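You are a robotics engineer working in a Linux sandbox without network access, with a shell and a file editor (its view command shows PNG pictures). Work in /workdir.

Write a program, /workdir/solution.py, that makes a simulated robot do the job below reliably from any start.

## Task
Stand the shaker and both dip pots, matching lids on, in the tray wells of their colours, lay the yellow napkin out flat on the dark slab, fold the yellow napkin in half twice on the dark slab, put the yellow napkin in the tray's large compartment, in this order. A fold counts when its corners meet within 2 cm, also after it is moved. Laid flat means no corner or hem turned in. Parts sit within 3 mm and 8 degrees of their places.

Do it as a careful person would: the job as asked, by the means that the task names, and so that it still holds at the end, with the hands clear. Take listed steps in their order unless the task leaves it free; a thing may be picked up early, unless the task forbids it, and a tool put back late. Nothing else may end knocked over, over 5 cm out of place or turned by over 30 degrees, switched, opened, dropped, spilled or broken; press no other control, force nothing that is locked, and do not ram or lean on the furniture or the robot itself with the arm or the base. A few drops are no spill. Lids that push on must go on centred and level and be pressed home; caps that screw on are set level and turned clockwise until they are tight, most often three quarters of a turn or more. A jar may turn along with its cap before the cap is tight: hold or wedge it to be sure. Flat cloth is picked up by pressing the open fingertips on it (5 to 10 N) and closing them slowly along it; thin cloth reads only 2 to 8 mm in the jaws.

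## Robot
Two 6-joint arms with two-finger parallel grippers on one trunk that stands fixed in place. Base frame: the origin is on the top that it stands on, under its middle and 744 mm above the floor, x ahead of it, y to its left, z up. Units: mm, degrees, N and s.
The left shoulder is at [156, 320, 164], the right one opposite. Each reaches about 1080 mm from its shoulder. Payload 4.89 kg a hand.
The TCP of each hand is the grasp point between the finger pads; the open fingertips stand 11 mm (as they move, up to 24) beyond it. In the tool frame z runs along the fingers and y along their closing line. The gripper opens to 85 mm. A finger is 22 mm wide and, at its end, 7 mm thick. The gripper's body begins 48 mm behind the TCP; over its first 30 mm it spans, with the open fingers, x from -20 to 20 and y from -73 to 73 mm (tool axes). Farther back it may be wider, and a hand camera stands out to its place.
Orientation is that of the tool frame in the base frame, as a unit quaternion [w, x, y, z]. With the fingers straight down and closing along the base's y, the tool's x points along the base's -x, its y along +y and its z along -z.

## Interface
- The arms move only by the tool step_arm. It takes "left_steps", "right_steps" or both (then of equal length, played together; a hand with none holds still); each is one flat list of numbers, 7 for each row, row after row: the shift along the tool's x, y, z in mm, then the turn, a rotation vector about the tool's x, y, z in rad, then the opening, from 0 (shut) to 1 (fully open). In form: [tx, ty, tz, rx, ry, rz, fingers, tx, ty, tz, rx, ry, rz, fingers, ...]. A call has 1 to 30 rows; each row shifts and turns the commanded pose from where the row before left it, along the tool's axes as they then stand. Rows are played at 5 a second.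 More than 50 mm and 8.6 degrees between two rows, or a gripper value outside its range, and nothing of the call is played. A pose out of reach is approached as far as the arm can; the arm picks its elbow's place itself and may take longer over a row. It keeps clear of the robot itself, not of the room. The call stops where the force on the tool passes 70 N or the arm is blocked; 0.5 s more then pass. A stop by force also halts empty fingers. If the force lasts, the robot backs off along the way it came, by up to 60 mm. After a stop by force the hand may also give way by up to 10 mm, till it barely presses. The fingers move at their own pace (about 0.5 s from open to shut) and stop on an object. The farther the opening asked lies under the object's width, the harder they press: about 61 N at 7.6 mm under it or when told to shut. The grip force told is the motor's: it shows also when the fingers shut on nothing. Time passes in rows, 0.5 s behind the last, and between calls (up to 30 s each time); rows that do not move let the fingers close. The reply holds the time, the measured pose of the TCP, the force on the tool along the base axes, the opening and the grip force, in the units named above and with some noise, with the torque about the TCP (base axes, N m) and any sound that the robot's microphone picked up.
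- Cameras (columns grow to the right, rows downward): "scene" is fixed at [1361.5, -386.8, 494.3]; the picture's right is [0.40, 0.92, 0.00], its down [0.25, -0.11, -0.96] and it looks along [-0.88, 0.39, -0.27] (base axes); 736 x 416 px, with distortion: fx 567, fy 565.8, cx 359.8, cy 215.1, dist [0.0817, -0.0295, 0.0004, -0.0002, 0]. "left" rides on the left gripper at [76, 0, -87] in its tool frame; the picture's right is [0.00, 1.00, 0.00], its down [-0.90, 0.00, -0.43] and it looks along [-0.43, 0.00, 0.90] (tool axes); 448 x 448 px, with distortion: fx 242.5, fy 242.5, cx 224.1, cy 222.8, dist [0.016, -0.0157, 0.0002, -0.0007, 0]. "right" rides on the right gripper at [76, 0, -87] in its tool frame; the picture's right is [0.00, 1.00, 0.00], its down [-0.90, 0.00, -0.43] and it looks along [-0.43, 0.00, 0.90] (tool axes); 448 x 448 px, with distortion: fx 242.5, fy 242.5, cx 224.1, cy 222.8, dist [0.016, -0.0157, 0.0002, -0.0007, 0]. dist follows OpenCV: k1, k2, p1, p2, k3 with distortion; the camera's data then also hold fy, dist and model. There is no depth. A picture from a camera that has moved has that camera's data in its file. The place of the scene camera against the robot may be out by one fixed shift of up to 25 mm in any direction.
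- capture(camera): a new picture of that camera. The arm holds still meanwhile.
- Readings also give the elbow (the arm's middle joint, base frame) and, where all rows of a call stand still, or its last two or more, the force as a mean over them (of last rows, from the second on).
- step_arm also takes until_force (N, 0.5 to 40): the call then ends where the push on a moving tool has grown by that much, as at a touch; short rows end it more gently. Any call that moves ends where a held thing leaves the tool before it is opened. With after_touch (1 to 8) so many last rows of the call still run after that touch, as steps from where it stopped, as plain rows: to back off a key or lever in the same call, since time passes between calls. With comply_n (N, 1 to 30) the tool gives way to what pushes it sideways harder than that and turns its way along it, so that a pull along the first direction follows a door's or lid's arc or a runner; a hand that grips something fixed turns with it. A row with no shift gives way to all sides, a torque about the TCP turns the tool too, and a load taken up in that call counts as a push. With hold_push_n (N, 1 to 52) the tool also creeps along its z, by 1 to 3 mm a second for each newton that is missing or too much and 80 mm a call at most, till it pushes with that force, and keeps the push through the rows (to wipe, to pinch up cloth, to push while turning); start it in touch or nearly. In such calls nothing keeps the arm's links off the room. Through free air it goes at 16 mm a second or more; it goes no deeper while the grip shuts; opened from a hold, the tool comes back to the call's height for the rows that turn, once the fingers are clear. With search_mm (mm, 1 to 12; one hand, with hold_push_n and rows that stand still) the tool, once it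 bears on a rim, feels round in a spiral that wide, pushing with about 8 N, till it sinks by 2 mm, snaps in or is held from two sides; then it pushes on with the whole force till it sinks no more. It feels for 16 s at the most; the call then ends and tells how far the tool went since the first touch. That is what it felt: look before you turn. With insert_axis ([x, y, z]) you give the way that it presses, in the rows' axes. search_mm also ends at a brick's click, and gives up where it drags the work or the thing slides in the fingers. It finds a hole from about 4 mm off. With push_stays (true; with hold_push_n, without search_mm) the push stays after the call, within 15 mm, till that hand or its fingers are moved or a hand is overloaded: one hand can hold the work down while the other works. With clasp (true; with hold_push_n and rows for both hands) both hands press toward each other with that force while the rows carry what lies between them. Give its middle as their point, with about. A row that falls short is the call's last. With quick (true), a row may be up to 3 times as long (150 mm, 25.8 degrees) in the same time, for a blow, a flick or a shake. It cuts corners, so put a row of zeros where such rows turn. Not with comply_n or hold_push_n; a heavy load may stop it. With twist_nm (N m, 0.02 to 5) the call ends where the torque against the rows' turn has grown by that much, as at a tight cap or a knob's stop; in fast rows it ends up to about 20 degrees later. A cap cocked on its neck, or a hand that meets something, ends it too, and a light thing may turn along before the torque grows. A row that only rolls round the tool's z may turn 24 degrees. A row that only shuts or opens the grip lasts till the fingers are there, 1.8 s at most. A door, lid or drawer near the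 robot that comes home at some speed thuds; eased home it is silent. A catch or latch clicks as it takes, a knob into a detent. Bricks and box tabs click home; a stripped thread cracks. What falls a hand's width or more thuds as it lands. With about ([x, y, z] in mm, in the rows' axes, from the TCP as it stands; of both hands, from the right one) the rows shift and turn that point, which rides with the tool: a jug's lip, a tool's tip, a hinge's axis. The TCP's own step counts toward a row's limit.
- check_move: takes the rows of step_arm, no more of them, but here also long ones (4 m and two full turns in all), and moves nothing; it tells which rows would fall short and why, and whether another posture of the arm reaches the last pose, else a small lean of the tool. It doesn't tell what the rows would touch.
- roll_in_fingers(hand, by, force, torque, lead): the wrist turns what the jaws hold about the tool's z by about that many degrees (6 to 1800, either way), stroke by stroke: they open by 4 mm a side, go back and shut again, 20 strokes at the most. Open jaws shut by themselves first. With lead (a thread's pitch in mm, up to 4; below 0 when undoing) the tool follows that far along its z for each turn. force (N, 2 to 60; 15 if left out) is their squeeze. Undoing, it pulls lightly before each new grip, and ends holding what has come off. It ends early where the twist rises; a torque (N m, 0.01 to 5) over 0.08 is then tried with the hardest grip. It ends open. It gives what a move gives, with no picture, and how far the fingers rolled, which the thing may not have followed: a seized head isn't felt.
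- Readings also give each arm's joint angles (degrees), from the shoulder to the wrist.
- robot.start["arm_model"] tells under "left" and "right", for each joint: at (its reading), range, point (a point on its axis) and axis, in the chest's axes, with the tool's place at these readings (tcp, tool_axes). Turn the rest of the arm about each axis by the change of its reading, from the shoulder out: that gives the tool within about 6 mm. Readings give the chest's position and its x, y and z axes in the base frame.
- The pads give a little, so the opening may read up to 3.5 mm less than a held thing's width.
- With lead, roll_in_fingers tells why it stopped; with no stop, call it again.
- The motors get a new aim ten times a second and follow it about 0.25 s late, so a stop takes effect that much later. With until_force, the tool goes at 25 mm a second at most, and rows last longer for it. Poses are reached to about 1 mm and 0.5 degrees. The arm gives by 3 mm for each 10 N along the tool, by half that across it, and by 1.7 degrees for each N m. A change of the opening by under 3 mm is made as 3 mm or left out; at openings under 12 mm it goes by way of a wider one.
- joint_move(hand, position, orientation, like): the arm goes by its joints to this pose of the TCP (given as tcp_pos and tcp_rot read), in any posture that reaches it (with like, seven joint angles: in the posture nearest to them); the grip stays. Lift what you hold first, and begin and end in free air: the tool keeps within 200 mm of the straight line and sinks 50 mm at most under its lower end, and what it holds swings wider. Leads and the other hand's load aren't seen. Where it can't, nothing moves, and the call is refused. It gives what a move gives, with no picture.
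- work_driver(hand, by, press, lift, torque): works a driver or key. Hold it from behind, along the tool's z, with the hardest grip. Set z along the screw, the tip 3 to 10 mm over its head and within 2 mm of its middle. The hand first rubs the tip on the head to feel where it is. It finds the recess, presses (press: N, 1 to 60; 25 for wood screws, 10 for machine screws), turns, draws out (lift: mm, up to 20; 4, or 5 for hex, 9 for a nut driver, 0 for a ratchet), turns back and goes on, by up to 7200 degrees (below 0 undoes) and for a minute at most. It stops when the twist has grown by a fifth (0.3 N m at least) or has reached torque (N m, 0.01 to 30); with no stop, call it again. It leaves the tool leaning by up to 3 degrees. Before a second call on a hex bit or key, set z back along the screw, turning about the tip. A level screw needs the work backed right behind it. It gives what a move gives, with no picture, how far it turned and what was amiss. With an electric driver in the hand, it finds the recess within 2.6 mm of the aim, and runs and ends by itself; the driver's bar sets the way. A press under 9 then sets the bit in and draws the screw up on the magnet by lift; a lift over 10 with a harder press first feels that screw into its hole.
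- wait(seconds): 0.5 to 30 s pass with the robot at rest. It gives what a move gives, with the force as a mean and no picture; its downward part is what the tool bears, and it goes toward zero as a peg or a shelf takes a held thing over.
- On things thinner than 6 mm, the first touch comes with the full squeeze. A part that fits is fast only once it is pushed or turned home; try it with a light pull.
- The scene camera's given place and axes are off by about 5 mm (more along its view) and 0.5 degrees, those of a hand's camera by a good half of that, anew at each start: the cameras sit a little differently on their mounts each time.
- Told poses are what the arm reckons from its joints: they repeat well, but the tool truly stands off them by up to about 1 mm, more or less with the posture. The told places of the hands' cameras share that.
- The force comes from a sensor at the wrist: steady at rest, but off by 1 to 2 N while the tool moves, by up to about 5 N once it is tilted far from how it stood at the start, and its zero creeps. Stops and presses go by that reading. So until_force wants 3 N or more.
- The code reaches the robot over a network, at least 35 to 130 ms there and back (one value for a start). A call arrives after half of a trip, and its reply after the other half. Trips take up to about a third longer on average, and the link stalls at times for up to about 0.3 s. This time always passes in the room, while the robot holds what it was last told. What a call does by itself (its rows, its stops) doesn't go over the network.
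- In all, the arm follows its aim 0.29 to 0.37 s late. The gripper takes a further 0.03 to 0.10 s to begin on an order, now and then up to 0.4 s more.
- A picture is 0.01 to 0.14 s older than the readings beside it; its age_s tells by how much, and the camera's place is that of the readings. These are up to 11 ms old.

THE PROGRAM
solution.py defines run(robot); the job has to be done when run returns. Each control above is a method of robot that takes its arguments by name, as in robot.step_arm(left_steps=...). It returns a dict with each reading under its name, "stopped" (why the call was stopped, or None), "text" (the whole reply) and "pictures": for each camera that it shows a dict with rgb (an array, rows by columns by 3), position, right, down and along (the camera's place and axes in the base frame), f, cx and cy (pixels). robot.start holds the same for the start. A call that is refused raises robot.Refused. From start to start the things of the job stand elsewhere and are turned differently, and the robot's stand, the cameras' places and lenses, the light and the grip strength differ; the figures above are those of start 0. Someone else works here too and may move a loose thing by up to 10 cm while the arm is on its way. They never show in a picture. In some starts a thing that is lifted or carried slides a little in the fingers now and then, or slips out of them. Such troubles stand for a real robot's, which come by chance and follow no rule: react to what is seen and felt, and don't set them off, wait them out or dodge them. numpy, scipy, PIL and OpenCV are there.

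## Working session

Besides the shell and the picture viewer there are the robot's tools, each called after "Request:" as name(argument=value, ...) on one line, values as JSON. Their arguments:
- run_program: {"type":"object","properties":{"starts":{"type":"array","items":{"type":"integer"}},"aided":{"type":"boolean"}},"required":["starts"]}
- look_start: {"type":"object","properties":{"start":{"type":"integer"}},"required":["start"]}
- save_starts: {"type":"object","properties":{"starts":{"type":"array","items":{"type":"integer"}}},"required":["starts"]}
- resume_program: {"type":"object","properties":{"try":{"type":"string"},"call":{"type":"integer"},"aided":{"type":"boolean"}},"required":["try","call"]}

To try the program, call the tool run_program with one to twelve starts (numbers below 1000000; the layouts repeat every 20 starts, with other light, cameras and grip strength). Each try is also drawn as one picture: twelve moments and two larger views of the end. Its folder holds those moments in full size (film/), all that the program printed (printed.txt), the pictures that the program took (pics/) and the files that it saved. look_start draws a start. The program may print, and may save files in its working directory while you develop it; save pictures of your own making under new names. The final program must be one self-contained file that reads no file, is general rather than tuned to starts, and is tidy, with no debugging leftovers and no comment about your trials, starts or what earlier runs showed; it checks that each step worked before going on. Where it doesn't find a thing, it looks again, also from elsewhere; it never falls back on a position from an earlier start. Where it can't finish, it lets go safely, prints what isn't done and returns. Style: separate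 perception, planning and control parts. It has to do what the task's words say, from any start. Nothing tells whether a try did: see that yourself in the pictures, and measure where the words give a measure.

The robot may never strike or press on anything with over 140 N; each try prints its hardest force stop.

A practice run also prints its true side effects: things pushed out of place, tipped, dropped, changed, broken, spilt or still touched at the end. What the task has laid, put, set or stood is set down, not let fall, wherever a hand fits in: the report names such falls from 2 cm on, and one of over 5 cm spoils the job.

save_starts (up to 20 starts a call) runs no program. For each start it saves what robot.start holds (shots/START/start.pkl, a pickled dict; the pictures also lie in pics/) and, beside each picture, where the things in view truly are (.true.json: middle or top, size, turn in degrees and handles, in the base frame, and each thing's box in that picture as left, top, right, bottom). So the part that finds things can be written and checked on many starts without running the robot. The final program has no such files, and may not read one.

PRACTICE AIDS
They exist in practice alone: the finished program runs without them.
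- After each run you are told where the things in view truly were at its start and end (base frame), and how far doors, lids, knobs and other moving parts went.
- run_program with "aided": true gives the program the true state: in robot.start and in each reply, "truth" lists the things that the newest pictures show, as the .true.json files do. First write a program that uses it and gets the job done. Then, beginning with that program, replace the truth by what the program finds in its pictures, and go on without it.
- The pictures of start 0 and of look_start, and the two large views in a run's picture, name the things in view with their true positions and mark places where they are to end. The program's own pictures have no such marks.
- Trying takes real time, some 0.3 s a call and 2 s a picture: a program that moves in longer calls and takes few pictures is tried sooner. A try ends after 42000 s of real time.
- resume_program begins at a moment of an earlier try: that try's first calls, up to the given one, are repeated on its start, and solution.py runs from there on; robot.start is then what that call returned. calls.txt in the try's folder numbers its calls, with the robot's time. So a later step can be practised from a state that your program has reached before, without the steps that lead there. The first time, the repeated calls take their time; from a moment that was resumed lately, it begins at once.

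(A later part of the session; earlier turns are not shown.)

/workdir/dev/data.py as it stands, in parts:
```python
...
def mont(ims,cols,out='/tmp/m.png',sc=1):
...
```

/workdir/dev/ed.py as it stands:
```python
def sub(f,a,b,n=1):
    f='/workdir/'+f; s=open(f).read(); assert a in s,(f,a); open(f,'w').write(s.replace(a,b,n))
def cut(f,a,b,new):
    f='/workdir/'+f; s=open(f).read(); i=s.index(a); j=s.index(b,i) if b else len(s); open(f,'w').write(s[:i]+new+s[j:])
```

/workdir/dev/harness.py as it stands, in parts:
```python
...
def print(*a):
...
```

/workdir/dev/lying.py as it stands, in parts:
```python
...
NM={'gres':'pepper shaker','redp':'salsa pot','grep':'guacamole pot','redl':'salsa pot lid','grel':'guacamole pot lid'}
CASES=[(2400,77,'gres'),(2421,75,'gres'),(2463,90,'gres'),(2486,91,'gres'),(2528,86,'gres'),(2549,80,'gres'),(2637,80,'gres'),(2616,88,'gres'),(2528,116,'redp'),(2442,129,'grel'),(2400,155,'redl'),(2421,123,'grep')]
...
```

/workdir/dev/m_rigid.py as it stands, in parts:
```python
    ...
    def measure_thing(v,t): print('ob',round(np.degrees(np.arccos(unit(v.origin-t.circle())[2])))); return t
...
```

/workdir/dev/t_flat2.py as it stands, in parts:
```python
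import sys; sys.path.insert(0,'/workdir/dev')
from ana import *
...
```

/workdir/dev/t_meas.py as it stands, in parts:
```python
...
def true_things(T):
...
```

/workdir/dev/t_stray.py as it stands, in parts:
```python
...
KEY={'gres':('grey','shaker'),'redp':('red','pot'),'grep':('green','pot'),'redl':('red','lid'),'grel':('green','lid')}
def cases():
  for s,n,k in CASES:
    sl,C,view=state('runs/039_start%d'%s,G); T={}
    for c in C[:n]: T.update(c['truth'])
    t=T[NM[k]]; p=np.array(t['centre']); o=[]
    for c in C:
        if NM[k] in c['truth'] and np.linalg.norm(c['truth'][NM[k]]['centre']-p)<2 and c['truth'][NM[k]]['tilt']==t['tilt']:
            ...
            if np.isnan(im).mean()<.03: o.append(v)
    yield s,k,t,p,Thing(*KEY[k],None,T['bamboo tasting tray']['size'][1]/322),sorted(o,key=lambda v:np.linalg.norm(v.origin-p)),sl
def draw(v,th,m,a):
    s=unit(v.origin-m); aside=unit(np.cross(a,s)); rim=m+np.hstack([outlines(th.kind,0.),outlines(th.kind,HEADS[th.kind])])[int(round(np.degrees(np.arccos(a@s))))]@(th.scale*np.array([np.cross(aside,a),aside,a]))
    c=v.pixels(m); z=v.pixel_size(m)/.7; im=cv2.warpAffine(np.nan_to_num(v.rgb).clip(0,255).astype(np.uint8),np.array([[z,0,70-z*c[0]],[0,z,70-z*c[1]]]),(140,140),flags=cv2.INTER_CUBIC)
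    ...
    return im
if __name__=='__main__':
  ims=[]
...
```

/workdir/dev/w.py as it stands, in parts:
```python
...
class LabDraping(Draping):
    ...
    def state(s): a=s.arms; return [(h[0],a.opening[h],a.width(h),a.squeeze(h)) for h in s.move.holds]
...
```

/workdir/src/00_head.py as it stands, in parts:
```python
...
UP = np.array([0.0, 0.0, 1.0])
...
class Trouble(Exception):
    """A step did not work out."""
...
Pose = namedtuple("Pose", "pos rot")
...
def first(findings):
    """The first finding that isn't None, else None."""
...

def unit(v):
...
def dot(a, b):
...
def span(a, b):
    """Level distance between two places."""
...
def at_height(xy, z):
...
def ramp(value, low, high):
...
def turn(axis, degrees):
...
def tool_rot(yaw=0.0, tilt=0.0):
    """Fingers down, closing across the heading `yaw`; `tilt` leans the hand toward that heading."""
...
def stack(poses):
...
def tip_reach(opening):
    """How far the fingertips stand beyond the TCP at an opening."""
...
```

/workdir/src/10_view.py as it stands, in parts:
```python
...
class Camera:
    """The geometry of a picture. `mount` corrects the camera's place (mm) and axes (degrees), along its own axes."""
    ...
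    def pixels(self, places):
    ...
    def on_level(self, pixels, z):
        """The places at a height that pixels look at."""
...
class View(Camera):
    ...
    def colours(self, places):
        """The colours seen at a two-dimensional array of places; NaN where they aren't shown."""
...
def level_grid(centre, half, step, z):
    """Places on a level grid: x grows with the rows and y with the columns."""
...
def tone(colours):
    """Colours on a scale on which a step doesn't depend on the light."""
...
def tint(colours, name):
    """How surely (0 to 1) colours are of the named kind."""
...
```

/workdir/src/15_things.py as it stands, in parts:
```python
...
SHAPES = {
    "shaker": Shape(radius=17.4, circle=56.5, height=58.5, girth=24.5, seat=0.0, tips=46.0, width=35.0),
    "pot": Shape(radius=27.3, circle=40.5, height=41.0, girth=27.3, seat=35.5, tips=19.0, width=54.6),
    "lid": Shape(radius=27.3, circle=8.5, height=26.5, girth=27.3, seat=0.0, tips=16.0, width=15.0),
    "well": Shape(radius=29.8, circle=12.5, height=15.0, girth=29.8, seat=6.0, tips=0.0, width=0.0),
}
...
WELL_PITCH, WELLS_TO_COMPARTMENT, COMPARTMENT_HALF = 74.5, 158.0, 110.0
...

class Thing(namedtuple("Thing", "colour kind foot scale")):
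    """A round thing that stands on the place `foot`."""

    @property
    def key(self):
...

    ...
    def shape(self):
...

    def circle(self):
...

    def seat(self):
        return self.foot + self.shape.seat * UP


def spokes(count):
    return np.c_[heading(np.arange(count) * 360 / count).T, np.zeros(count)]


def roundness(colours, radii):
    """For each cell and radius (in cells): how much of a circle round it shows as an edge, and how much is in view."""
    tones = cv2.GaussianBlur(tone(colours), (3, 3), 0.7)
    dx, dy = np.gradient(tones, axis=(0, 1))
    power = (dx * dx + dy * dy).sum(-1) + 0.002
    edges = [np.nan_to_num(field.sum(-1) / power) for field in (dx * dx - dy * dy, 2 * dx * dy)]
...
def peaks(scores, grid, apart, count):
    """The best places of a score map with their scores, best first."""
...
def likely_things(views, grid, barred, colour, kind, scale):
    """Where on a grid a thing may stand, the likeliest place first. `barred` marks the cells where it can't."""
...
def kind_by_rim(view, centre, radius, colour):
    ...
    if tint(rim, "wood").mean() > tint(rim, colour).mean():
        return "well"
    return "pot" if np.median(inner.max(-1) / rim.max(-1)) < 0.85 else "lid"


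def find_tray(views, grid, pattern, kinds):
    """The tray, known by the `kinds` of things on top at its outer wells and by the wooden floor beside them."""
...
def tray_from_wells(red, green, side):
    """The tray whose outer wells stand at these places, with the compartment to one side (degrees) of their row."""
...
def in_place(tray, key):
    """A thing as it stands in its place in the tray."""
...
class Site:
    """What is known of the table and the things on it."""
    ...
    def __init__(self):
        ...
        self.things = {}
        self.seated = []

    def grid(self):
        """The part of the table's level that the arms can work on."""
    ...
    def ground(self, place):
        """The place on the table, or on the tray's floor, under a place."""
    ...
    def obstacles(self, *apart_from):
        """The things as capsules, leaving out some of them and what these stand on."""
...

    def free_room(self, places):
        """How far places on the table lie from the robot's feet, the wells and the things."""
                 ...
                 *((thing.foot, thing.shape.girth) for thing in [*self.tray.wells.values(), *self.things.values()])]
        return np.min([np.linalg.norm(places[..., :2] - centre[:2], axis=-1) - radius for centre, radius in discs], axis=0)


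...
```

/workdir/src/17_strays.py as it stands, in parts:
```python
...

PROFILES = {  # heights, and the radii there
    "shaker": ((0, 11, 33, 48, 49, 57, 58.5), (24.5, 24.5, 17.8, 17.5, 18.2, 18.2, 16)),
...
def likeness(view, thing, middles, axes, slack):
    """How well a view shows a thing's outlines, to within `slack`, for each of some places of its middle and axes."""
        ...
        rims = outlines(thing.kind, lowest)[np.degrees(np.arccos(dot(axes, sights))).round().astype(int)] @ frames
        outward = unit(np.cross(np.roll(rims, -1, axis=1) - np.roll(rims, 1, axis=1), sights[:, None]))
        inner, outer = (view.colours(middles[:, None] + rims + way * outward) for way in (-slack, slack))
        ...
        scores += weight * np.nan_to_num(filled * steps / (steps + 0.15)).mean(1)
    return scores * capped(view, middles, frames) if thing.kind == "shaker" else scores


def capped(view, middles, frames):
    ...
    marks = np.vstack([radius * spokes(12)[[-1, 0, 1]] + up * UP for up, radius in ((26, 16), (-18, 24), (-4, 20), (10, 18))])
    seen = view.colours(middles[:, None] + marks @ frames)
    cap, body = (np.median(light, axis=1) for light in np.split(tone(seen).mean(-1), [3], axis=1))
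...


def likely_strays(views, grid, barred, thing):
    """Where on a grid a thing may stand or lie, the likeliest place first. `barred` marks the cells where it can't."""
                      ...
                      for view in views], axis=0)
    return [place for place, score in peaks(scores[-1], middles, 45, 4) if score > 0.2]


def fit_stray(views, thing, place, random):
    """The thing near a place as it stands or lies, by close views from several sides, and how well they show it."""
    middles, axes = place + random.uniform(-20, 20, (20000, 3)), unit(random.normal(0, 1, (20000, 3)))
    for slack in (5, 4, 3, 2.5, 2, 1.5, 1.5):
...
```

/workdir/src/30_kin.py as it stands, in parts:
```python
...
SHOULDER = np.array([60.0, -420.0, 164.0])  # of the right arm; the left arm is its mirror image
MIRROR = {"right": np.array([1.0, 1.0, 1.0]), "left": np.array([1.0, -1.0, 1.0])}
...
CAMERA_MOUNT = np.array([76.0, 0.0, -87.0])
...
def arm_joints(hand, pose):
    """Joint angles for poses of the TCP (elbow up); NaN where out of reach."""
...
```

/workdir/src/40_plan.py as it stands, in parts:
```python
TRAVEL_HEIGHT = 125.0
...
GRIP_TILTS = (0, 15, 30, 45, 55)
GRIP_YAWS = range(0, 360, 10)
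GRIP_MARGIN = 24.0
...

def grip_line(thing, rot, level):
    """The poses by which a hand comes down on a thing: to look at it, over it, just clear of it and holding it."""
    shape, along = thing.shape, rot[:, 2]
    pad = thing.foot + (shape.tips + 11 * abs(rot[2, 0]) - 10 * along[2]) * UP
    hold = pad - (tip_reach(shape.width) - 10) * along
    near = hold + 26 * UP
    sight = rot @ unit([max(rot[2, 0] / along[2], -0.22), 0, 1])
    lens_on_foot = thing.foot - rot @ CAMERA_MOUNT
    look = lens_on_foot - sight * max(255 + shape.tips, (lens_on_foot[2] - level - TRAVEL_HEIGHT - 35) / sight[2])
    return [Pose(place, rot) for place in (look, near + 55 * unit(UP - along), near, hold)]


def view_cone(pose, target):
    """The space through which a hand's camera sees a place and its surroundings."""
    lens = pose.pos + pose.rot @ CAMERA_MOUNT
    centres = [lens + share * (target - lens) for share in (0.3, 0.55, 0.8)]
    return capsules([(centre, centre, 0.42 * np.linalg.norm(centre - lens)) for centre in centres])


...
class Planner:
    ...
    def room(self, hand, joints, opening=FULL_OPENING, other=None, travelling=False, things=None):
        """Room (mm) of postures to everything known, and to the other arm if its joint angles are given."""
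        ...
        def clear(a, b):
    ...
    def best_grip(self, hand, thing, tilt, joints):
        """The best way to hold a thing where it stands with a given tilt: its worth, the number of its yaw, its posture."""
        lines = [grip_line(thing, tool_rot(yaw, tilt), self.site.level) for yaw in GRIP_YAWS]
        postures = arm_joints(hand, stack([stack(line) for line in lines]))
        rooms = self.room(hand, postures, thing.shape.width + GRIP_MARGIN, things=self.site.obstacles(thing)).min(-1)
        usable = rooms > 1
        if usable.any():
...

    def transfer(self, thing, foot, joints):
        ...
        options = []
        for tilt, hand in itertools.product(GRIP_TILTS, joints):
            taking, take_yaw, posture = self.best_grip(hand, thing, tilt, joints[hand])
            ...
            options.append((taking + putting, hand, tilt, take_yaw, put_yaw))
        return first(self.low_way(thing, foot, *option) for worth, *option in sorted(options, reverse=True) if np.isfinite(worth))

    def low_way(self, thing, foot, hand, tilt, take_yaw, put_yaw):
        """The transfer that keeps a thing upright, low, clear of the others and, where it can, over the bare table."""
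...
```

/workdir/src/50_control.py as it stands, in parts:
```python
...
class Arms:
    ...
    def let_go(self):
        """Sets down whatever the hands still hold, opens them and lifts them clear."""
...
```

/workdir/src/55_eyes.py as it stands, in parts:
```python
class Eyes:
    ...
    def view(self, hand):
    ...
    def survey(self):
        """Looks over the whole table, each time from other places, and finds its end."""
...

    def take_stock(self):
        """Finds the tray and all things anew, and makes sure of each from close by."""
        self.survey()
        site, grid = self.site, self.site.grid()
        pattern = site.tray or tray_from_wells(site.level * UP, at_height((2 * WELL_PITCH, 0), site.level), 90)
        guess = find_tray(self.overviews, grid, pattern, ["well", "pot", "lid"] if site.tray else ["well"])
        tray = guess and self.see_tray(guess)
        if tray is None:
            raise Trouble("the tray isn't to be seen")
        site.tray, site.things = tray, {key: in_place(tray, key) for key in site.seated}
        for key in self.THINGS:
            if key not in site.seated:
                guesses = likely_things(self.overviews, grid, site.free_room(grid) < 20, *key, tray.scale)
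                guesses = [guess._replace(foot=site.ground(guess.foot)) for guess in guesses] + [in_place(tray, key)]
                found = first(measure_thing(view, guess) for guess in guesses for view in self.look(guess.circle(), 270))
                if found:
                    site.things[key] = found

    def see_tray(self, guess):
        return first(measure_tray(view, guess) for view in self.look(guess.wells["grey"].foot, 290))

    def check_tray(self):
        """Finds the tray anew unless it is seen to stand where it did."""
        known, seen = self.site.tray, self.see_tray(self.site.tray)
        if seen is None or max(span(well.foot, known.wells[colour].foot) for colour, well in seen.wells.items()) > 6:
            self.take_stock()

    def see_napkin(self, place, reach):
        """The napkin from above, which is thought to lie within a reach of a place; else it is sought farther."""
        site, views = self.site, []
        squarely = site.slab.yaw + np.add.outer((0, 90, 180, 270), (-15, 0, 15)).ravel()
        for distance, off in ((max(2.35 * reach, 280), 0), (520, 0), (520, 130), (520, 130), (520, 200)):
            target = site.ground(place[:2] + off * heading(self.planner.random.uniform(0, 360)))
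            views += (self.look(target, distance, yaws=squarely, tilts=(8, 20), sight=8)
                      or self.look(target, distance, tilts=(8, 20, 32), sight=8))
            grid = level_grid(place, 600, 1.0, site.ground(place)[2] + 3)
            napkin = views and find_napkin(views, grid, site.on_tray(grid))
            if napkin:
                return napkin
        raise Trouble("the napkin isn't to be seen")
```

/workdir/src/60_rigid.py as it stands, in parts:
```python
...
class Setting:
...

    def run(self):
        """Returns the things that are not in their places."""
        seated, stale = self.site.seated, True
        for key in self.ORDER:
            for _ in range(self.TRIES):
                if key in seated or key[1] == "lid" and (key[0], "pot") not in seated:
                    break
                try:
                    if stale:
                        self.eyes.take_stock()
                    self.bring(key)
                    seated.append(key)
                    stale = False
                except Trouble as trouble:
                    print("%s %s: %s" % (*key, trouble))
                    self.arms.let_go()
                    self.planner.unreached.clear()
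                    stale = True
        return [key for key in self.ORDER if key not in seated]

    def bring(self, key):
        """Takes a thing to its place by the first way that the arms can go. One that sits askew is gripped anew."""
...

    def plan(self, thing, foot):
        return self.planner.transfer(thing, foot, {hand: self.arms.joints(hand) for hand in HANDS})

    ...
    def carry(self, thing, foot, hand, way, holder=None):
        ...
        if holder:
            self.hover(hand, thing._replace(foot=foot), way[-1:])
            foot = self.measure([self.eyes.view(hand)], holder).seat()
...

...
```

```bash
cd /workdir && python3 - <<'E'
import sys; sys.path.insert(0,'dev')
from ed import *
cut('src/17_strays.py','        outward = unit(np.cross(np.roll','    return scores * capped','''        along = slack * unit(np.roll(rims, -1, axis=1) - np.roll(rims, 1, axis=1))
        outward = slack * unit(np.cross(along, sights[:, None]))
        seen = np.array([view.colours(middles[:, None] + rims + off) for off in (-outward, outward, -along, along)])
        across, lengthwise = ((tone(seen[1::2]) - tone(seen[::2])) ** 2).sum(-1)
        filled = 1.0 if thing.kind == "shaker" else tint(seen[0], thing.colour)  # its sides mirror what is round it
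        scores += weight * np.nan_to_num(filled * across / (across + 2 * lengthwise + 0.03)).mean(1)
''')
cut('src/17_strays.py','    middles, axes = place + random',None,'''    middles, axes = place + random.uniform(-18, 18, (30000, 3)), unit(random.normal(0.4 * UP, 1, (30000, 3)))
    for slack in (5, 4, 3.5, 3, 2.5, 2, 1.6, 1.3, 1.1, 1):
        scores = np.mean([likeness(view, thing, middles, axes, slack) for view in views], axis=0)
        best = np.resize(np.argsort(-scores)[:int(25 * slack ** 2)], 8000)
        middle, axis = middles[best[0]], axes[best[0]]
        middles, axes = random.normal(middles[best], 0.5 * slack), unit(random.normal(axes[best], 0.03 * slack))
    return middle, axis, scores.max()
''')
E
python3 dev/t_stray.py
```

```text
2400 gres [286, 300, 324] [ 0.9 -1.4 -1.7] tilt 98 90 0.53 7s
2421 gres [254, 279, 485] [0.7 0.9 1.7] tilt 87 79 0.74 6s
2463 gres [257, 336, 344] [-1.2  0.7 -0.9] tilt 87 84 0.6 6s
2486 gres [349, 530, 539] [0.4 0.2 3.6] tilt 98 108 0.6 6s
2528 gres [304, 496, 617] [ 1.9 -1.   0.1] tilt 98 103 0.56 6s
2549 gres [254, 605] [ 1.1 -0.5  0.3] tilt 107 106 0.64 4s
2637 gres [288, 313, 543] [-2.   5.9 -3.9] tilt 98 88 0.53 6s
2616 gres [237, 247, 261] [12.1 11.1  3.9] tilt 7 35 0.68 6s
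2528 redp [280, 281, 359] [0.5 0.7 1. ] tilt 35 42 0.66 6s
2442 grel [268, 620] [0.3 1.  1.3] tilt 122 114 0.4 4s
2400 redl [269, 610] [2.4 1.3 1.5] tilt 2 10 0.69 4s
2421 grep [238, 285, 497] [ 1.4  2.3 -3.2] tilt 0 12 0.66 6s
```

View /tmp/m.png

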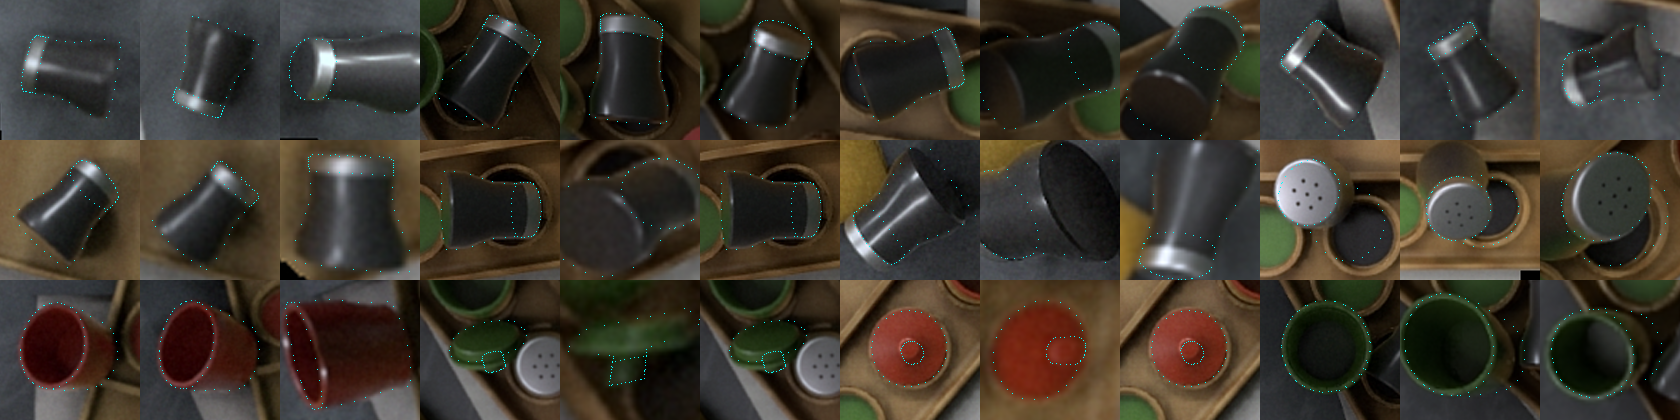

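```bash
cd /workdir && python3 - <<'E'
import sys; sys.path.insert(0,'dev')
from ed import *
cut('src/17_strays.py','PROFILES = {','        along = slack','''# Profiles, as heights and the radii there: of the whole things, and of the shaker's cap, a pot's mouth and a lid's knob.
BODIES = {
    "shaker": ((0, 2, 11, 33, 57, 58.5), (23, 24.3, 24.3, 17.4, 17.4, 15.5)),
    "pot": ((0, 2, 11, 25, 40, 41), (23, 24.3, 24.3, 27.2, 27.2, 26.2)),
    "lid": ((0, 5, 5.5, 8.5, 14, 26.5), (23, 23, 27.2, 27.2, 7, 7.3)),
}
HEADS = {"shaker": ((49, 57, 58.5), (17.4, 17.4, 15.5)), "pot": ((40, 41), (24, 24)), "lid": ((15, 26.5), (7, 7.3))}


@functools.lru_cache
def outlines(profile, count=30):
    """The places that make a round body's outline, for each degree by which it is seen from its axis toward its x."""
    heights, found = np.linspace(profile[0][0], profile[0][-1], 60), []
    skin = np.vstack([np.interp(height, *profile) * spokes(360) + height * UP for height in heights])
    for angle in range(181):
        x, y, z = ((skin - heights.mean() * UP) @ turn([0, 1, 0], angle)).T
        x, y = x / x.max() / (300 - z), y / y.max() / (300 - z)
        slots = np.round(np.arctan2(y, x) / np.pi * count) % (2 * count)
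        found.append(skin[np.ravel(ndimage.maximum_position(np.hypot(x, y), slots, range(0, 2 * count, 2)))])
    return np.array(found)


def likeness(view, thing, middles, axes, slack):
    """How well a view shows a thing's outlines, to within `slack`, for each of some places of its middle and axes."""
    sights, scores = unit(view.origin - middles), 0.0
    aside, angles = unit(np.cross(axes, sights)), np.degrees(np.arccos(dot(axes, sights))).round().astype(int)
    frames = thing.scale * np.stack([np.cross(aside, axes), aside, axes], 1)
    for profiles, widest, weight in ((BODIES, 180, 0.65), (HEADS, 90, 0.35)):
        rims = (outlines(profiles[thing.kind])[np.minimum(angles, widest)] - SHAPES[thing.kind].height / 2 * UP) @ frames
''')
E
sed -i 's/np.hstack(\[outlines(th.kind,0.),outlines(th.kind,HEADS\[th.kind\])\])/(np.hstack([outlines(BODIES[th.kind]),outlines(HEADS[th.kind])[np.minimum(np.arange(181),90)]])-SHAPES[th.kind].height\/2*UP)/' dev/t_stray.py; python3 dev/t_stray.py; grep -n 'cap\|DROP' runs/039_start2400/log.txt | sed -n '60,82p' | tr '\n' ' '
```

```text
2400 gres [286, 300, 324] [ 0.8 -0.9  0.6] tilt 98 95 0.56 7s
2421 gres [254, 279, 485] [ 1.4 -0.3  3.4] tilt 87 86 0.76 6s
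2463 gres [257, 336, 344] [-1.4  0.4 -0.1] tilt 87 84 0.65 6s
2486 gres [349, 530, 539] [-0.6  0.7  5. ] tilt 98 108 0.59 5s
2528 gres [304, 496, 617] [ 1.9 -0.8  0.2] tilt 98 103 0.58 5s
2549 gres [254, 605] [-0.3 -0.   1.5] tilt 107 107 0.69 4s
2637 gres [288, 313, 543] [-0.8  1.3  5.5] tilt 98 109 0.52 5s
2616 gres [237, 247, 261] [11.1  9.6  5.7] tilt 7 34 0.66 6s
2528 redp [280, 281, 359] [0.8 0.2 0.5] tilt 35 39 0.74 6s
2442 grel [268, 620] [0.1 0.9 0.9] tilt 122 114 0.42 4s
2400 redl [269, 610] [2.3 1.5 2.5] tilt 2 12 0.67 4s
2421 grep [238, 285, 497] [-2.1 -2.4 -2.2] tilt 0 9 0.7 5s
288:  #268 cap060 right 291:  #271 cap061 right 293:  #273 cap062 right 296:  #277 cap063 right 307:  #287 cap064 left 310:  #290 cap065 right 313:  #293 cap066 right 316:  #296 cap067 left 319:  #299 cap068 left 321:  #301 cap069 left 323:  #303 cap070 left 326:  #306 cap071 right 328:  #308 cap072 right 330:  #310 cap073 right 332:  #312 cap074 left 334:  #314 cap075 right 336:  #316 cap076 left 338:  #318 cap077 left 339:DROP grey shaker cap 77 tilt 98 z -7 at [376. 372.] found 648.8 341:  #321 cap078 left 343:  #324 cap079 left 353:  #333 cap080 left 356:  #336 cap081 right 
```

```bash
cd /workdir && cat > dev/t_stray2.py <<'E'
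from t_stray import *
def surveys(s):
    sl,C,view=state('runs/039_start%d'%s,G); T={}; run=[]
    for c in C:
        T.update(c['truth']); cam=Camera(c['pic']); q=cam.on_level(cam.centre-[0,cam.focal[1]*np.tan(np.radians(8.5))],sl.centre[2])[0]
        run=run+[c] if abs(np.linalg.norm(q-cam.origin)-500)<8 else []
        if len(run)==5: yield c['n'],[view(x) for x in run],dict(T),sl
if __name__=='__main__':
  for s,n,k in CASES[int(sys.argv[1])::2]:
    S=[x for x in surveys(s) if x[0]>n-16][:2]
    for m,V,T,sl in S:
        t=T[NM[k]]; p=np.array(t['centre']); site=Site(); site.level=sl.centre[2]; grid=site.grid()
        barred=np.any([np.linalg.norm(grid[...,:2]-T[x]['centre'][:2],axis=-1)<35 for x in NM.values() if x!=NM[k]],0)
        t0=time.time(); P=likely_strays(V,grid,barred,Thing(*KEY[k],None,T['bamboo tasting tray']['size'][1]/322),True)
        print(s,k,m,t['tilt'],[(int(span(q,p)),round(float(sc),2)) for q,sc in P],'%ds'%(time.time()-t0),flush=True)
E
python3 - <<'E'
import sys; sys.path.insert(0,'/workdir/dev')
from ed import *
sub('src/17_strays.py','barred, thing):','barred, thing, dbg=False):')
sub('src/17_strays.py','    return [place for place, score in peaks(scores[-1]','    if dbg: return peaks(scores[-1], middles, 45, 5)\n    return [place for place, score in peaks(scores[-1]')
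E
(python3 dev/t_stray2.py 0 > /tmp/a.txt &  python3 dev/t_stray2.py 1 > /tmp/b.txt; wait); cat /tmp/a.txt /tmp/b.txt
```

```text
2400 gres 68 98 [(4, 0.65), (302, 0.61), (478, 0.56), (262, 0.54), (650, 0.52)] 33s
2400 gres 84 98 [(4, 0.71), (353, 0.6), (302, 0.59), (367, 0.57), (650, 0.55)] 33s
2463 gres 81 87 [(3, 0.61), (264, 0.55), (954, 0.55), (597, 0.54), (50, 0.52)] 32s
2463 gres 97 87 [(8, 0.57), (264, 0.54), (509, 0.52), (826, 0.52), (57, 0.51)] 31s
2528 gres 78 98 [(226, 0.64), (17, 0.61), (617, 0.56), (207, 0.53), (231, 0.52)] 30s
2528 gres 93 98 [(12, 0.65), (547, 0.6), (226, 0.59), (657, 0.57), (577, 0.55)] 31s
2637 gres 73 98 [(11, 0.58), (62, 0.57), (153, 0.56), (365, 0.54), (599, 0.52)] 32s
2637 gres 87 98 [(173, 0.59), (354, 0.57), (13, 0.57), (784, 0.54), (75, 0.51)] 33s
2528 redp 108 35 [(9, 0.73), (89, 0.36), (40, 0.3), (45, 0.3), (57, 0.27)] 32s
2528 redp 123 35 [(9, 0.72), (36, 0.44), (40, 0.34), (53, 0.32), (47, 0.32)] 33s
2400 redl 147 2 [(9, 0.73), (89, 0.46), (108, 0.4), (71, 0.11), (96, 0.07)] 31s
2421 gres 67 87 [(7, 0.71), (239, 0.55), (496, 0.55), (209, 0.53), (424, 0.52)] 33s
2421 gres 81 87 [(15, 0.62), (196, 0.57), (496, 0.57), (209, 0.54), (864, 0.54)] 33s
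2486 gres 82 98 [(227, 0.72), (1, 0.68), (304, 0.57), (552, 0.53), (676, 0.53)] 33s
2486 gres 98 98 [(1, 0.63), (431, 0.57), (1000, 0.57), (800, 0.56), (232, 0.53)] 30s
2549 gres 73 107 [(5, 0.62), (748, 0.58), (797, 0.55), (621, 0.53), (921, 0.52)] 30s
2549 gres 85 107 [(5, 0.58), (310, 0.5), (620, 0.49), (297, 0.49), (621, 0.48)] 33s
2616 gres 95 7 [(13, 0.57), (649, 0.54), (758, 0.53), (50, 0.52), (245, 0.51)] 32s
2616 gres 127 7 [(40, 0.6), (22, 0.54), (539, 0.53), (285, 0.52), (671, 0.51)] 33s
2442 grel 124 122 [(16, 0.53), (69, 0.43), (66, 0.37), (35, 0.32), (345, 0.18)] 34s
2421 grep 115 0 [(19, 0.71), (25, 0.46), (62, 0.31), (46, 0.28), (476, 0.24)] 32s
2421 grep 130 0 [(11, 0.71), (41, 0.43), (47, 0.36), (47, 0.34), (58, 0.3)] 31s
```

```bash
cd /workdir && python3 - <<'E'
import sys; sys.path.insert(0,'/workdir/dev')
from ed import *
cut('src/17_strays.py','    seen = view.colours(middles[:, None] + marks','def fit_stray','''    cap, body = (np.median(seen, axis=1) for seen in np.split(view.colours(middles[:, None] + marks @ frames), [3], axis=1))
    greys = ramp(np.ptp(tone(cap), axis=-1), 0.7, 0.2) * ramp(np.ptp(tone(body), axis=-1), 1.2, 0.2)
    dark = ramp(body.mean(-1) / np.nanpercentile(view.rgb[::4, ::4], 90), 0.8, 0.5)
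    return np.nan_to_num(ramp((tone(cap) - tone(body)).mean(-1), 0, 0.4) * greys * dark)


def likely_strays(views, grid, barred, thing, dbg=False):
    """Where on a grid a thing may stand or lie, the likeliest place first. `barred` marks the cells where it can't."""
    middles, total, weight = grid[::3, ::3][~barred[::3, ::3]] + 0.5 * thing.shape.height * UP, 0.0, 0.4
    for view in views:
        shown = np.isfinite(view.colours(middles[:, None] + 20 * spokes(4))).all((1, 2))
        scores = np.zeros(len(middles))
        scores[shown] = np.max([likeness(view, thing, middles[shown], axis + 0 * middles[shown], 5) for axis in (UP, *spokes(12))], axis=0)
        total, weight = total + scores ** 2, weight + shown
    if dbg: return peaks(np.sqrt(total / weight), middles, 45, 5)
    return [place for place, score in peaks(np.sqrt(total / weight), middles, 45, 4) if score > 0.2]


''')
E
(python3 dev/t_stray2.py 0 > /tmp/a.txt &  python3 dev/t_stray2.py 1 > /tmp/b.txt; wait); cat /tmp/a.txt /tmp/b.txt; python3 dev/t_stray.py
```

```text
2400 gres 68 98 [(4, 0.53), (302, 0.52), (471, 0.46), (370, 0.41), (531, 0.38)] 6s
2400 gres 84 98 [(4, 0.55), (302, 0.47), (370, 0.41), (689, 0.41), (369, 0.41)] 6s
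2463 gres 81 87 [(4, 0.51), (492, 0.44), (50, 0.44), (954, 0.43), (444, 0.39)] 6s
2463 gres 97 87 [(4, 0.53), (505, 0.44), (50, 0.42), (245, 0.37), (826, 0.36)] 5s
2528 gres 78 98 [(17, 0.51), (231, 0.47), (981, 0.45), (676, 0.43), (314, 0.42)] 5s
2528 gres 93 98 [(1, 0.57), (185, 0.42), (657, 0.42), (314, 0.4), (582, 0.39)] 5s
2637 gres 73 98 [(8, 0.5), (356, 0.46), (615, 0.46), (61, 0.45), (784, 0.4)] 6s
2637 gres 87 98 [(61, 0.49), (354, 0.46), (15, 0.44), (784, 0.42), (615, 0.42)] 6s
2528 redp 108 35 [(2, 0.57), (89, 0.28), (50, 0.27), (48, 0.25), (579, 0.21)] 6s
2528 redp 123 35 [(9, 0.59), (36, 0.31), (89, 0.25), (40, 0.23), (47, 0.22)] 5s
2400 redl 147 2 [(1, 0.64), (74, 0.31), (108, 0.26), (48, 0.08), (44, 0.07)] 6s
2421 gres 67 87 [(7, 0.59), (424, 0.46), (209, 0.45), (239, 0.45), (182, 0.39)] 7s
2421 gres 81 87 [(7, 0.51), (209, 0.47), (424, 0.44), (778, 0.42), (196, 0.41)] 7s
2486 gres 82 98 [(1, 0.51), (798, 0.47), (299, 0.45), (979, 0.44), (552, 0.43)] 6s
2486 gres 98 98 [(798, 0.49), (7, 0.47), (425, 0.45), (483, 0.42), (304, 0.42)] 6s
2549 gres 73 107 [(5, 0.51), (265, 0.42), (921, 0.41), (522, 0.4), (306, 0.39)] 6s
2549 gres 85 107 [(21, 0.49), (306, 0.4), (897, 0.39), (589, 0.38), (522, 0.37)] 6s
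2616 gres 95 7 [(40, 0.45), (728, 0.41), (288, 0.38), (164, 0.37), (649, 0.37)] 6s
2616 gres 127 7 [(40, 0.51), (278, 0.42), (544, 0.4), (725, 0.38), (501, 0.37)] 6s
2442 grel 124 122 [(16, 0.43), (69, 0.22), (66, 0.22), (32, 0.18), (422, 0.15)] 6s
2421 grep 115 0 [(19, 0.47), (25, 0.31), (62, 0.25), (46, 0.22), (476, 0.21)] 7s
2421 grep 130 0 [(7, 0.52), (45, 0.28), (41, 0.26), (40, 0.21), (52, 0.2)] 6s
2400 gres [286, 300, 324] [ 0.7 -0.8  0.3] tilt 98 95 0.56 7s
2421 gres [254, 279, 485] [ 1.2 -0.1  4.1] tilt 87 85 0.75 6s
2463 gres [257, 336, 344] [-1.7  0.5  0.1] tilt 87 84 0.68 5s
2486 gres [349, 530, 539] [-0.6  2.1  3.3] tilt 98 105 0.59 6s
2528 gres [304, 496, 617] [ 1.7 -1.   0.8] tilt 98 102 0.58 5s
2549 gres [254, 605] [0.6 0.  0.4] tilt 107 108 0.69 3s
2637 gres [288, 313, 543] [-2.1  5.3 -3.3] tilt 98 88 0.53 6s
2616 gres [237, 247, 261] [11.3  9.5  5.9] tilt 7 34 0.66 5s
2528 redp [280, 281, 359] [0.8 0.2 0.5] tilt 35 39 0.74 5s
2442 grel [268, 620] [0.1 0.9 0.9] tilt 122 114 0.42 3s
2400 redl [269, 610] [2.3 1.5 2.5] tilt 2 12 0.67 3s
2421 grep [238, 285, 497] [-2.1 -2.4 -2.2] tilt 0 9 0.7 5s
```

```bash
cd /workdir && cat > /tmp/rim.py <<'E'
import sys; sys.path.insert(0,'dev')
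from t_meas import *
out={}
for d in sorted(glob.glob('runs/03[679]_*'))[int(sys.argv[1])::2]:
    s,C,view=state(d,G); T={}
    for c in C:
        T.update(c['truth'])
        if 'bamboo tasting tray' not in T or any(T[n]['tilt']>2 for n in N if n in T): continue
        cam=Camera(c['pic'])
        for t in true_things(T):
            px=cam.pixels(t.circle())
            if t.kind in('pot','lid') and abs(px[0]-224)<20 and 140<px[1]<225 and np.linalg.norm(cam.origin-t.circle())<400:
                v=view(c)
                for k in ('pot','lid'):
                    u=t._replace(kind=k); ce=v.origin+(t.circle()-v.origin)*(u.circle()[2]-v.origin[2])/(t.circle()[2]-v.origin[2]); m=measure_thing(v,u._replace(foot=at_height(ce,t.foot[2])))
                    x=-1
                    if m: x=tint(np.nan_to_num(v.colours(m.circle()+m.shape.radius*.93*spokes(36)[None]))+1,t.colour).mean()
                    out.setdefault((t.colour,t.kind,k),[]).append(round(float(x),2))
for k,v in sorted(out.items()): v=np.array(v); print(k,len(v),'none',(v<0).sum(),np.sort(v[v>=0])[:9],np.sort(v[v>=0])[-3:])
E
(python3 /tmp/rim.py 0 > /tmp/a.txt &  python3 /tmp/rim.py 1 > /tmp/b.txt; wait); cat /tmp/a.txt /tmp/b.txt; cat runs/03[679]_*/log.txt runs/038_*/printed.txt | grep '^put' | awk '{print $3,$6}' | sort | awk '{a[$1]=a[$1]" "$2} END{for(k in a) print k,a[k]}' | cut -c1-700;  cat runs/03[679]_*/log.txt runs/038_*/printed.txt | grep -c '^nudge'
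```

```text
('green', 'lid', 'lid') 40 none 0 [0.77 0.85 0.87 0.88 0.88 0.88 0.88 0.88 0.88] [1. 1. 1.]
('green', 'lid', 'pot') 40 none 25 [0. 0. 0. 0. 0. 0. 0. 0. 0.] [0. 0. 0.]
('green', 'pot', 'lid') 48 none 37 [1. 1. 1. 1. 1. 1. 1. 1. 1.] [1. 1. 1.]
('green', 'pot', 'pot') 48 none 0 [0.91 0.92 0.94 0.95 0.98 1.   1.   1.   1.  ] [1. 1. 1.]
('red', 'lid', 'lid') 42 none 0 [0.91 0.91 0.92 0.92 0.92 0.92 0.93 0.93 0.93] [1. 1. 1.]
('red', 'lid', 'pot') 42 none 42 [] []
('red', 'pot', 'lid') 41 none 37 [1. 1. 1. 1.] [1. 1. 1.]
('red', 'pot', 'pot') 41 none 0 [0.91 0.99 1.   1.   1.   1.   1.   1.   1.  ] [1. 1. 1.]
'lid')  -0.6 -0.8 -0.8 -0.9 -1.0 -1.0 -1.1 -1.1 -1.1 -1.2 -1.2 -1.2 -1.3 -1.3 -1.4 -1.4 -1.5 -1.5 -1.5 -1.5 -1.6 -1.6 -1.6 -1.6 -1.6 -1.7 -1.7 -1.7 -1.7 -1.7 -1.8 -1.9 -1.9 -2.0 -2.0 -2.0 -2.1 -2.3 -2.3 -2.3 -2.3 -2.4 -2.5 -2.5 -2.6 -2.6 1.1 1.4 2.6 3.6
'shaker')  -0.1 -0.3 -0.4 -0.6 -0.9 0.0 0.1 0.1 0.2 0.2 0.2 0.3 0.4 0.4 0.5 0.5 0.5 0.6 0.7 0.7 1.0 1.1 10.7 5.6
'pot')  -0.0 -0.1 -0.1 -0.1 -0.2 -0.3 -0.3 -0.4 -0.4 -0.5 -0.7 -0.8 0.0 0.1 0.1 0.1 0.1 0.2 0.2 0.2 0.2 0.2 0.3 0.3 0.3 0.3 0.3 0.3 0.3 0.3 0.3 0.4 0.4 0.4 0.5 0.5 0.5 0.6 0.6 0.6 0.7 0.7 0.7 0.7 0.7 0.8 0.9 0.9 1.1 1.3 2.0 2.2 3.1 4.6 5.2 9.4
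80Traceback (most recent call last):
  File "/tmp/rim.py", line 5, in <module>
    s,C,view=state(d,G); T={}
             ~~~~~^^^^^
  File "/workdir/dev/data.py", line 37, in state
    P=[(c['cam'],c['pic']) for c in C[1:9]]; s,m=G['calibrate'](P,G['find_slab'](G['View'](C[0]['pic'])))
                                                                                           ~^^^
IndexError: list index out of range
```

```bash
cd /workdir && cat > dev/t_stray3.py <<'E'
from t_stray import *
from t_meas import true_things
for s in (2400,2421,2486,2528,2616,2637)[int(sys.argv[1])::2]:
    sl,C,view=state('runs/039_start%d'%s,G); T={}; C=C[:62]
    for c in C: T.update(c['truth'])
    W={t.key:t for t in true_things(T)}; V=[view(c) for c in C]; o=[]
    for true,as_ in ((('grey','well'),'shaker'),(('red','well'),'pot'),(('green','well'),'pot'),(('green','lid'),'pot'),(('red','pot'),'lid'),(('red','pot'),'pot'),(('green','lid'),'lid')):
        t=W.get(true)
        if not t: continue
        th=t._replace(kind=as_); p=t.foot+th.shape.height/2*UP; use=[]
        for v in sorted(V,key=lambda v:np.linalg.norm(v.origin-p)):
            if len(use)<3 and np.linalg.norm(v.origin-p)>200 and unit(v.origin-p)[2]>.6 and np.isnan(v.colours(level_grid(p,36,2,p[2]))).mean()<.03 and all(unit(v.origin-p)@unit(u.origin-p)<.9 for u in use): use.append(v)
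        m,a,sc=fit_stray(use,th,p,np.random.default_rng(0)); o.append('%s>%s %.2f t%d'%(true[1],as_,sc,np.degrees(np.arccos(a[2]))))
    print(s,*o,sep=' | ',flush=True)
E
(python3 dev/t_stray3.py 0 > /tmp/a.txt &  python3 dev/t_stray3.py 1 > /tmp/b.txt; wait); cat /tmp/a.txt /tmp/b.txt
```

```text
2400 | well>shaker 0.75 t23 | well>pot 0.46 t171 | well>pot 0.19 t13 | lid>pot 0.55 t10 | pot>lid 0.68 t159 | pot>pot 0.72 t2 | lid>lid 0.72 t2
2486 | well>shaker 0.35 t102 | well>pot 0.35 t8 | well>pot 0.30 t166 | lid>pot 0.40 t8 | pot>lid 0.57 t12 | pot>pot 0.77 t2 | lid>lid 0.60 t0
2616 | well>shaker 0.32 t105 | well>pot 0.46 t172 | well>pot 0.22 t158 | lid>pot 0.44 t9 | pot>lid 0.68 t159 | pot>pot 0.84 t1 | lid>lid 0.69 t2
2421 | well>shaker 0.46 t115 | well>pot 0.31 t16 | well>pot 0.23 t166 | lid>pot 0.41 t8 | pot>lid 0.67 t178 | pot>pot 0.80 t1 | lid>lid 0.65 t1
2528 | well>shaker 0.35 t159 | well>pot 0.24 t15 | well>pot 0.20 t169 | lid>pot 0.45 t9 | pot>lid 0.67 t160 | pot>pot 0.74 t1 | lid>lid 0.69 t1
2637 | well>shaker 0.38 t118 | well>pot 0.30 t11 | well>pot 0.16 t22 | lid>pot 0.42 t13 | pot>lid 0.63 t159 | pot>pot 0.68 t7 | lid>lid 0.65 t0
```

```bash
cd /workdir && cat > /tmp/f.py <<'E'
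import sys; sys.path.insert(0,'dev')
from t_stray import *
from t_meas import true_things
ims=[]
sl,C,view=state('runs/039_start2400',G); T={}; C=C[:62]
for c in C: T.update(c['truth'])
t={t.key:t for t in true_things(T)}['grey','well']; V=[view(c) for c in C]
th=t._replace(kind='shaker'); p=t.foot+th.shape.height/2*UP; use=[]
for v in sorted(V,key=lambda v:np.linalg.norm(v.origin-p)):
    if len(use)<3 and np.linalg.norm(v.origin-p)>200 and unit(v.origin-p)[2]>.6 and np.isnan(v.colours(level_grid(p,36,2,p[2]))).mean()<.03 and all(unit(v.origin-p)@unit(u.origin-p)<.9 for u in use): use.append(v)
m,a,sc=fit_stray(use,th,p,np.random.default_rng(0)); print(m-p,sc,T['pepper shaker']['centre']-p); mont([draw(v,th,m,a) for v in use],3,sc=1.5)
E
python3 /tmp/f.py
```

```text
[-4.72915137 -3.36624893  0.17317042] 0.74972445 [-5.53623667e+02 -4.94456496e+02 -5.23291925e-01]
```

View /tmp/m.png

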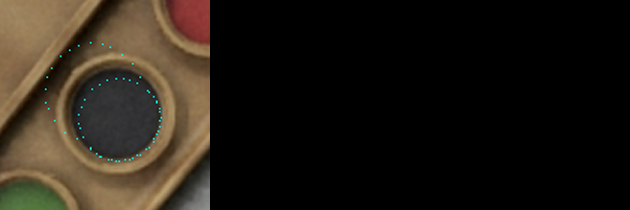

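```bash
cd /workdir && python3 - <<'E'
import sys; sys.path.insert(0,'/workdir/dev')
from ed import *
f='src/17_strays.py'
cut(f,'def likely_strays',None,'''def likely_fallen(views, grid, barred, thing):
    """Where over a grid the middle of a standing or lying thing may be, the likeliest place first."""
    middles, total, weight = grid[::3, ::3][~barred[::3, ::3]] + thing.shape.height / 2 * UP, 0.0, 0.4
    for view in views:
        shown, scores = np.isfinite(view.colours(middles[:, None] + 20 * spokes(4))).all((1, 2)), np.zeros(len(middles))
        if shown.any():
            places = middles[shown]
            scores[shown] = np.max([likeness(view, thing, places, axis + 0 * places, 5) for axis in (UP, *spokes(12))], axis=0)
        total, weight = total + scores ** 2, weight + shown
    return [place for place, score in peaks(np.sqrt(total / weight), middles, 40, 5) if score > 0.25]


def fit_fallen(views, thing, place):
    """The thing near a place, as close views from several sides show it to stand or lie, and how well they do."""
    random = np.random.default_rng(0)
    middles, axes = random.uniform(place - 18, place + 18, (30000, 3)), unit(random.normal(0.4 * UP, 1, (30000, 3)))
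    for slack in (5, 4, 3.5, 3, 2.5, 2, 1.6, 1.3, 1.1, 1):
        scores = np.mean([likeness(view, thing, middles, axes, slack) for view in views], axis=0)
        best = np.resize(np.argsort(-scores)[:int(25 * slack ** 2)], 8000)
        found = thing._replace(foot=middles[best[0]] - thing.shape.height / 2 * axes[best[0]], axis=axes[best[0]])
        middles, axes = random.normal(middles[best], 0.5 * slack), unit(random.normal(axes[best], 0.03 * slack))
    return found.righted() if found.axis[2] > 0.99 else found, scores.max()
''')
f='src/15_things.py'
sub(f,'''"colour kind foot scale")):
    """A round thing that stands on the place `foot`."""''','''"colour kind foot scale axis", defaults=[UP])):
    """A round thing with the middle of its bottom at `foot`; its axis points up unless it has fallen over."""''')
sub(f,'''        return self.foot + self.shape.seat * UP
''','''        return self.foot + self.shape.seat * UP

    def middle(self):
        return self.foot + self.shape.height / 2 * self.axis

    def stood_on(self, foot):
        return self._replace(foot=foot, axis=UP)

    def righted(self):
        """The thing turned upright about the place where fingers hold it."""
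        return self.stood_on(self.foot + self.shape.tips * (self.axis - UP))
''')
sub(f,'''        return "well"
''','''        return "well"
    if tint(rim, colour).mean() < 0.4:
        return None
''')
cut(f,'    def free_room(','        return np.min([np.linalg','''    def free_room(self, places, wells=True):
        """How far places on the table lie from the robot's feet, the things and perhaps the wells."""
        things = [*self.things.values(), *(self.tray.wells.values() if wells else ())]
        discs = [(np.zeros(2), 50), *((SHOULDER * mirror, 75) for mirror in MIRROR.values()),
                 *((thing.foot, thing.shape.girth) for thing in things)]
''')
sub(f,'''        self.seated = []
''','''        self.seated = []
        self.astray = set()  # things that the fingers have been at, and that haven't been seen to stand since
''')
f='src/40_plan.py'
cut(f,'def grip_line','def view_cone','''def grip_line(thing, rot, level):
    """The poses by which a hand comes down on a thing: to look at it, over it, just clear of it and holding it.

    `rot` is the hand's orientation once it holds the thing upright.
    """
    shape, lean = thing.shape, turn(np.cross(UP, thing.axis), np.degrees(np.arccos(thing.axis[2])))
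    pad = thing.foot + (shape.tips + 11 * abs(rot[2, 0]) - 10 * rot[2, 2]) * thing.axis
    rot = lean @ rot
    along = rot[:, 2]
    hold = pad - (tip_reach(shape.width) - 10) * along
    near = hold + 26 * UP
    sight = rot @ unit([np.clip(rot[2, 0] / along[2], -0.22, 0), 0, 1])
    lens_on_foot = thing.foot - rot @ CAMERA_MOUNT
    look = lens_on_foot - sight * max(255 + shape.tips, (lens_on_foot[2] - level - TRAVEL_HEIGHT - 35) / sight[2])
    return [Pose(place, rot) for place in (look, near + 55 * unit(UP - along), near, hold)]


''')
cut(f,'        lines = [grip_line(thing, tool_rot','        usable = rooms > 1','''        lines = stack([stack(grip_line(thing, tool_rot(yaw, tilt), self.site.level)) for yaw in GRIP_YAWS])
        postures = arm_joints(hand, lines)
        rooms = self.room(hand, postures, thing.shape.width + GRIP_MARGIN, things=self.site.obstacles(thing)).min(-1)
        rooms[(abs(lines.rot[:, 0, 2, 1]) > 0.1) | (lines.rot[:, 0, 2, 2] > -0.45)] = 0  # the fingers close level, and from above
''')
sub(f,'''itertools.product(GRIP_TILTS, joints):''','''itertools.product(GRIP_TILTS if thing.axis[2] > 0.9 else RIGHTING_TILTS, joints):''')
sub(f,'GRIP_YAWS =','RIGHTING_TILTS = (-55, -45, -30, -15, 0, 30, 55)\nGRIP_YAWS =')
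sub(f,'thing._replace(foot=foot)','thing.stood_on(foot)',9)
sub(f,'self.low_way(thing, foot, *option)','self.low_way(thing.righted(), foot, *option)')
f='src/55_eyes.py'
cut(f,'    def take_stock','    def see_tray','''    def take_stock(self):
        """Finds the tray and all things anew, and makes sure of each from close by. A fallen thing may hide a well."""
        self.survey()
        site = self.site
        pattern = site.tray or tray_from_wells(site.level * UP, at_height((2 * WELL_PITCH, 0), site.level), 90)
        guess = find_tray(self.overviews, site.grid(), pattern, ["well", "pot", "lid"] if site.tray else ["well"])
        tray = guess and self.see_tray(guess)
        if not (tray or site.astray):
            raise Trouble("the tray isn't to be seen")
        site.tray = tray or site.tray
        tops = {key[0]: in_place(site.tray, key) for key in site.seated}
        full = [colour for colour, top in tops.items() if self.first_seen([top, top])]
        site.seated = [key for key in site.seated if key[0] in full]
        site.things = {key: in_place(site.tray, key) for key in site.seated}
        for key in sorted(self.THINGS, key=lambda key: key in site.astray):
            found = site.things.get(key) or self.find_standing(key)
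            if key in site.astray:
                found = self.find_fallen(key, found)
            if found:
                site.things[key] = found

    def first_seen(self, guesses):
        return first(measure_thing(view, guess) for guess in guesses for view in self.look(guess.circle(), 270))

    def find_standing(self, key):
        site, grid = self.site, self.site.grid()
        guesses = likely_things(self.overviews, grid, site.free_room(grid) < 20, *key, site.tray.scale)
        return self.first_seen([guess.stood_on(site.ground(guess.foot)) for guess in guesses] + [in_place(site.tray, key)])

    def find_fallen(self, key, guess):
        """A thing in whatever way it lies, sought first where it is guessed to stand; None if it isn't to be seen."""
        site, grid, pattern = self.site, self.site.grid(), in_place(self.site.tray, key)
        places = likely_fallen(self.overviews, grid, site.free_room(grid, wells=False) < 0, pattern)
        best, least = None, 0.42
        for place in [guess.middle(), *places] if guess else places:
            views = [view for yaw in (0, 120, 240)
                     for view in self.look(place, 270, yaws=yaw + np.arange(-40, 41, 20), tilts=(-12, 47))]
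            if len(views) > 1:
                thing, score = fit_fallen(views, pattern, place)
                room_before, room_now = site.free_room(np.array([place, thing.middle()]), wells=False)
                if score > least and room_now > min(room_before, 0) - 12:
                    best, least = thing, score
            if least > 0.6:
                break
        return best

''')
f='src/60_rigid.py'
cut(f,'    def run(self)','    def plan(','''    def run(self):
        stale = True
        for key in self.ORDER:
            for _ in range(self.TRIES):
                if key in self.site.seated or key[1] == "lid" and (key[0], "pot") not in self.site.seated:
                    break
                try:
                    if stale:
                        self.eyes.take_stock()
                    self.bring(key)
                    self.site.seated.append(key)
                    stale = False
                except Trouble as trouble:
                    print("%s %s: %s" % (*key, trouble))
                    self.arms.let_go()
                    self.planner.unreached.clear()
                    stale = True

''')
E
sed -n 1,200p src/30_kin.py | grep -n 'CAMERA\|MOVING\|OUTER\|ARM\|capsules\|FEET' 
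```

```text
9:UPPER_ARM, FOREARM, WRIST_DROP, WRIST_SIDE, ARM_SIDE, HAND_LENGTH = 425.0, 392.0, 100.0, 127.0, 134.0, 242.0
11:CAMERA_MOUNT = np.array([76.0, 0.0, -87.0])
12:TRUNK = capsules([((0, 0, 0), (0, 0, 40), 50), ((-80, 0, 95), (55, 0, 95), 27), ((-80, 0, 102), (-80, 0, 102), 32),
14:FEET = joined(TRUNK, capsules([(SHOULDER * mirror * [1, 1, 0], SHOULDER * mirror, 75) for mirror in MIRROR.values()]))
15:STAND, MOVING, OUTER, ARM, WRIST, HAND, FINGERS = np.s_[:3, 2:, 4:, :8, 5:8, 8:, 12:]
24:        q1 = np.arctan2(wrist[..., 1], wrist[..., 0]) - np.arcsin(ARM_SIDE / np.hypot(wrist[..., 0], wrist[..., 1]))
30:        q3 = np.arccos((r * r + z * z - UPPER_ARM ** 2 - FOREARM ** 2) / (2 * UPPER_ARM * FOREARM))
31:    q2 = np.arctan2(r, z) - np.arctan2(FOREARM * np.sin(q3), UPPER_ARM + FOREARM * np.cos(q3))
48:    elbow = shoulder + UPPER_ARM * upper
49:    fore_end = elbow + FOREARM * fore + (ARM_SIDE - WRIST_SIDE) * side
56:    links = capsules([
80:    wrist_reach = UPPER_ARM * np.sin(lift) + FOREARM * np.sin(lift + bend) + WRIST_DROP * np.cos(lift + bend - pitch)
94:    return np.min([gap(part(links, ARM), other_links) - 15, gap(links, part(other_links, ARM)) - 15,
```

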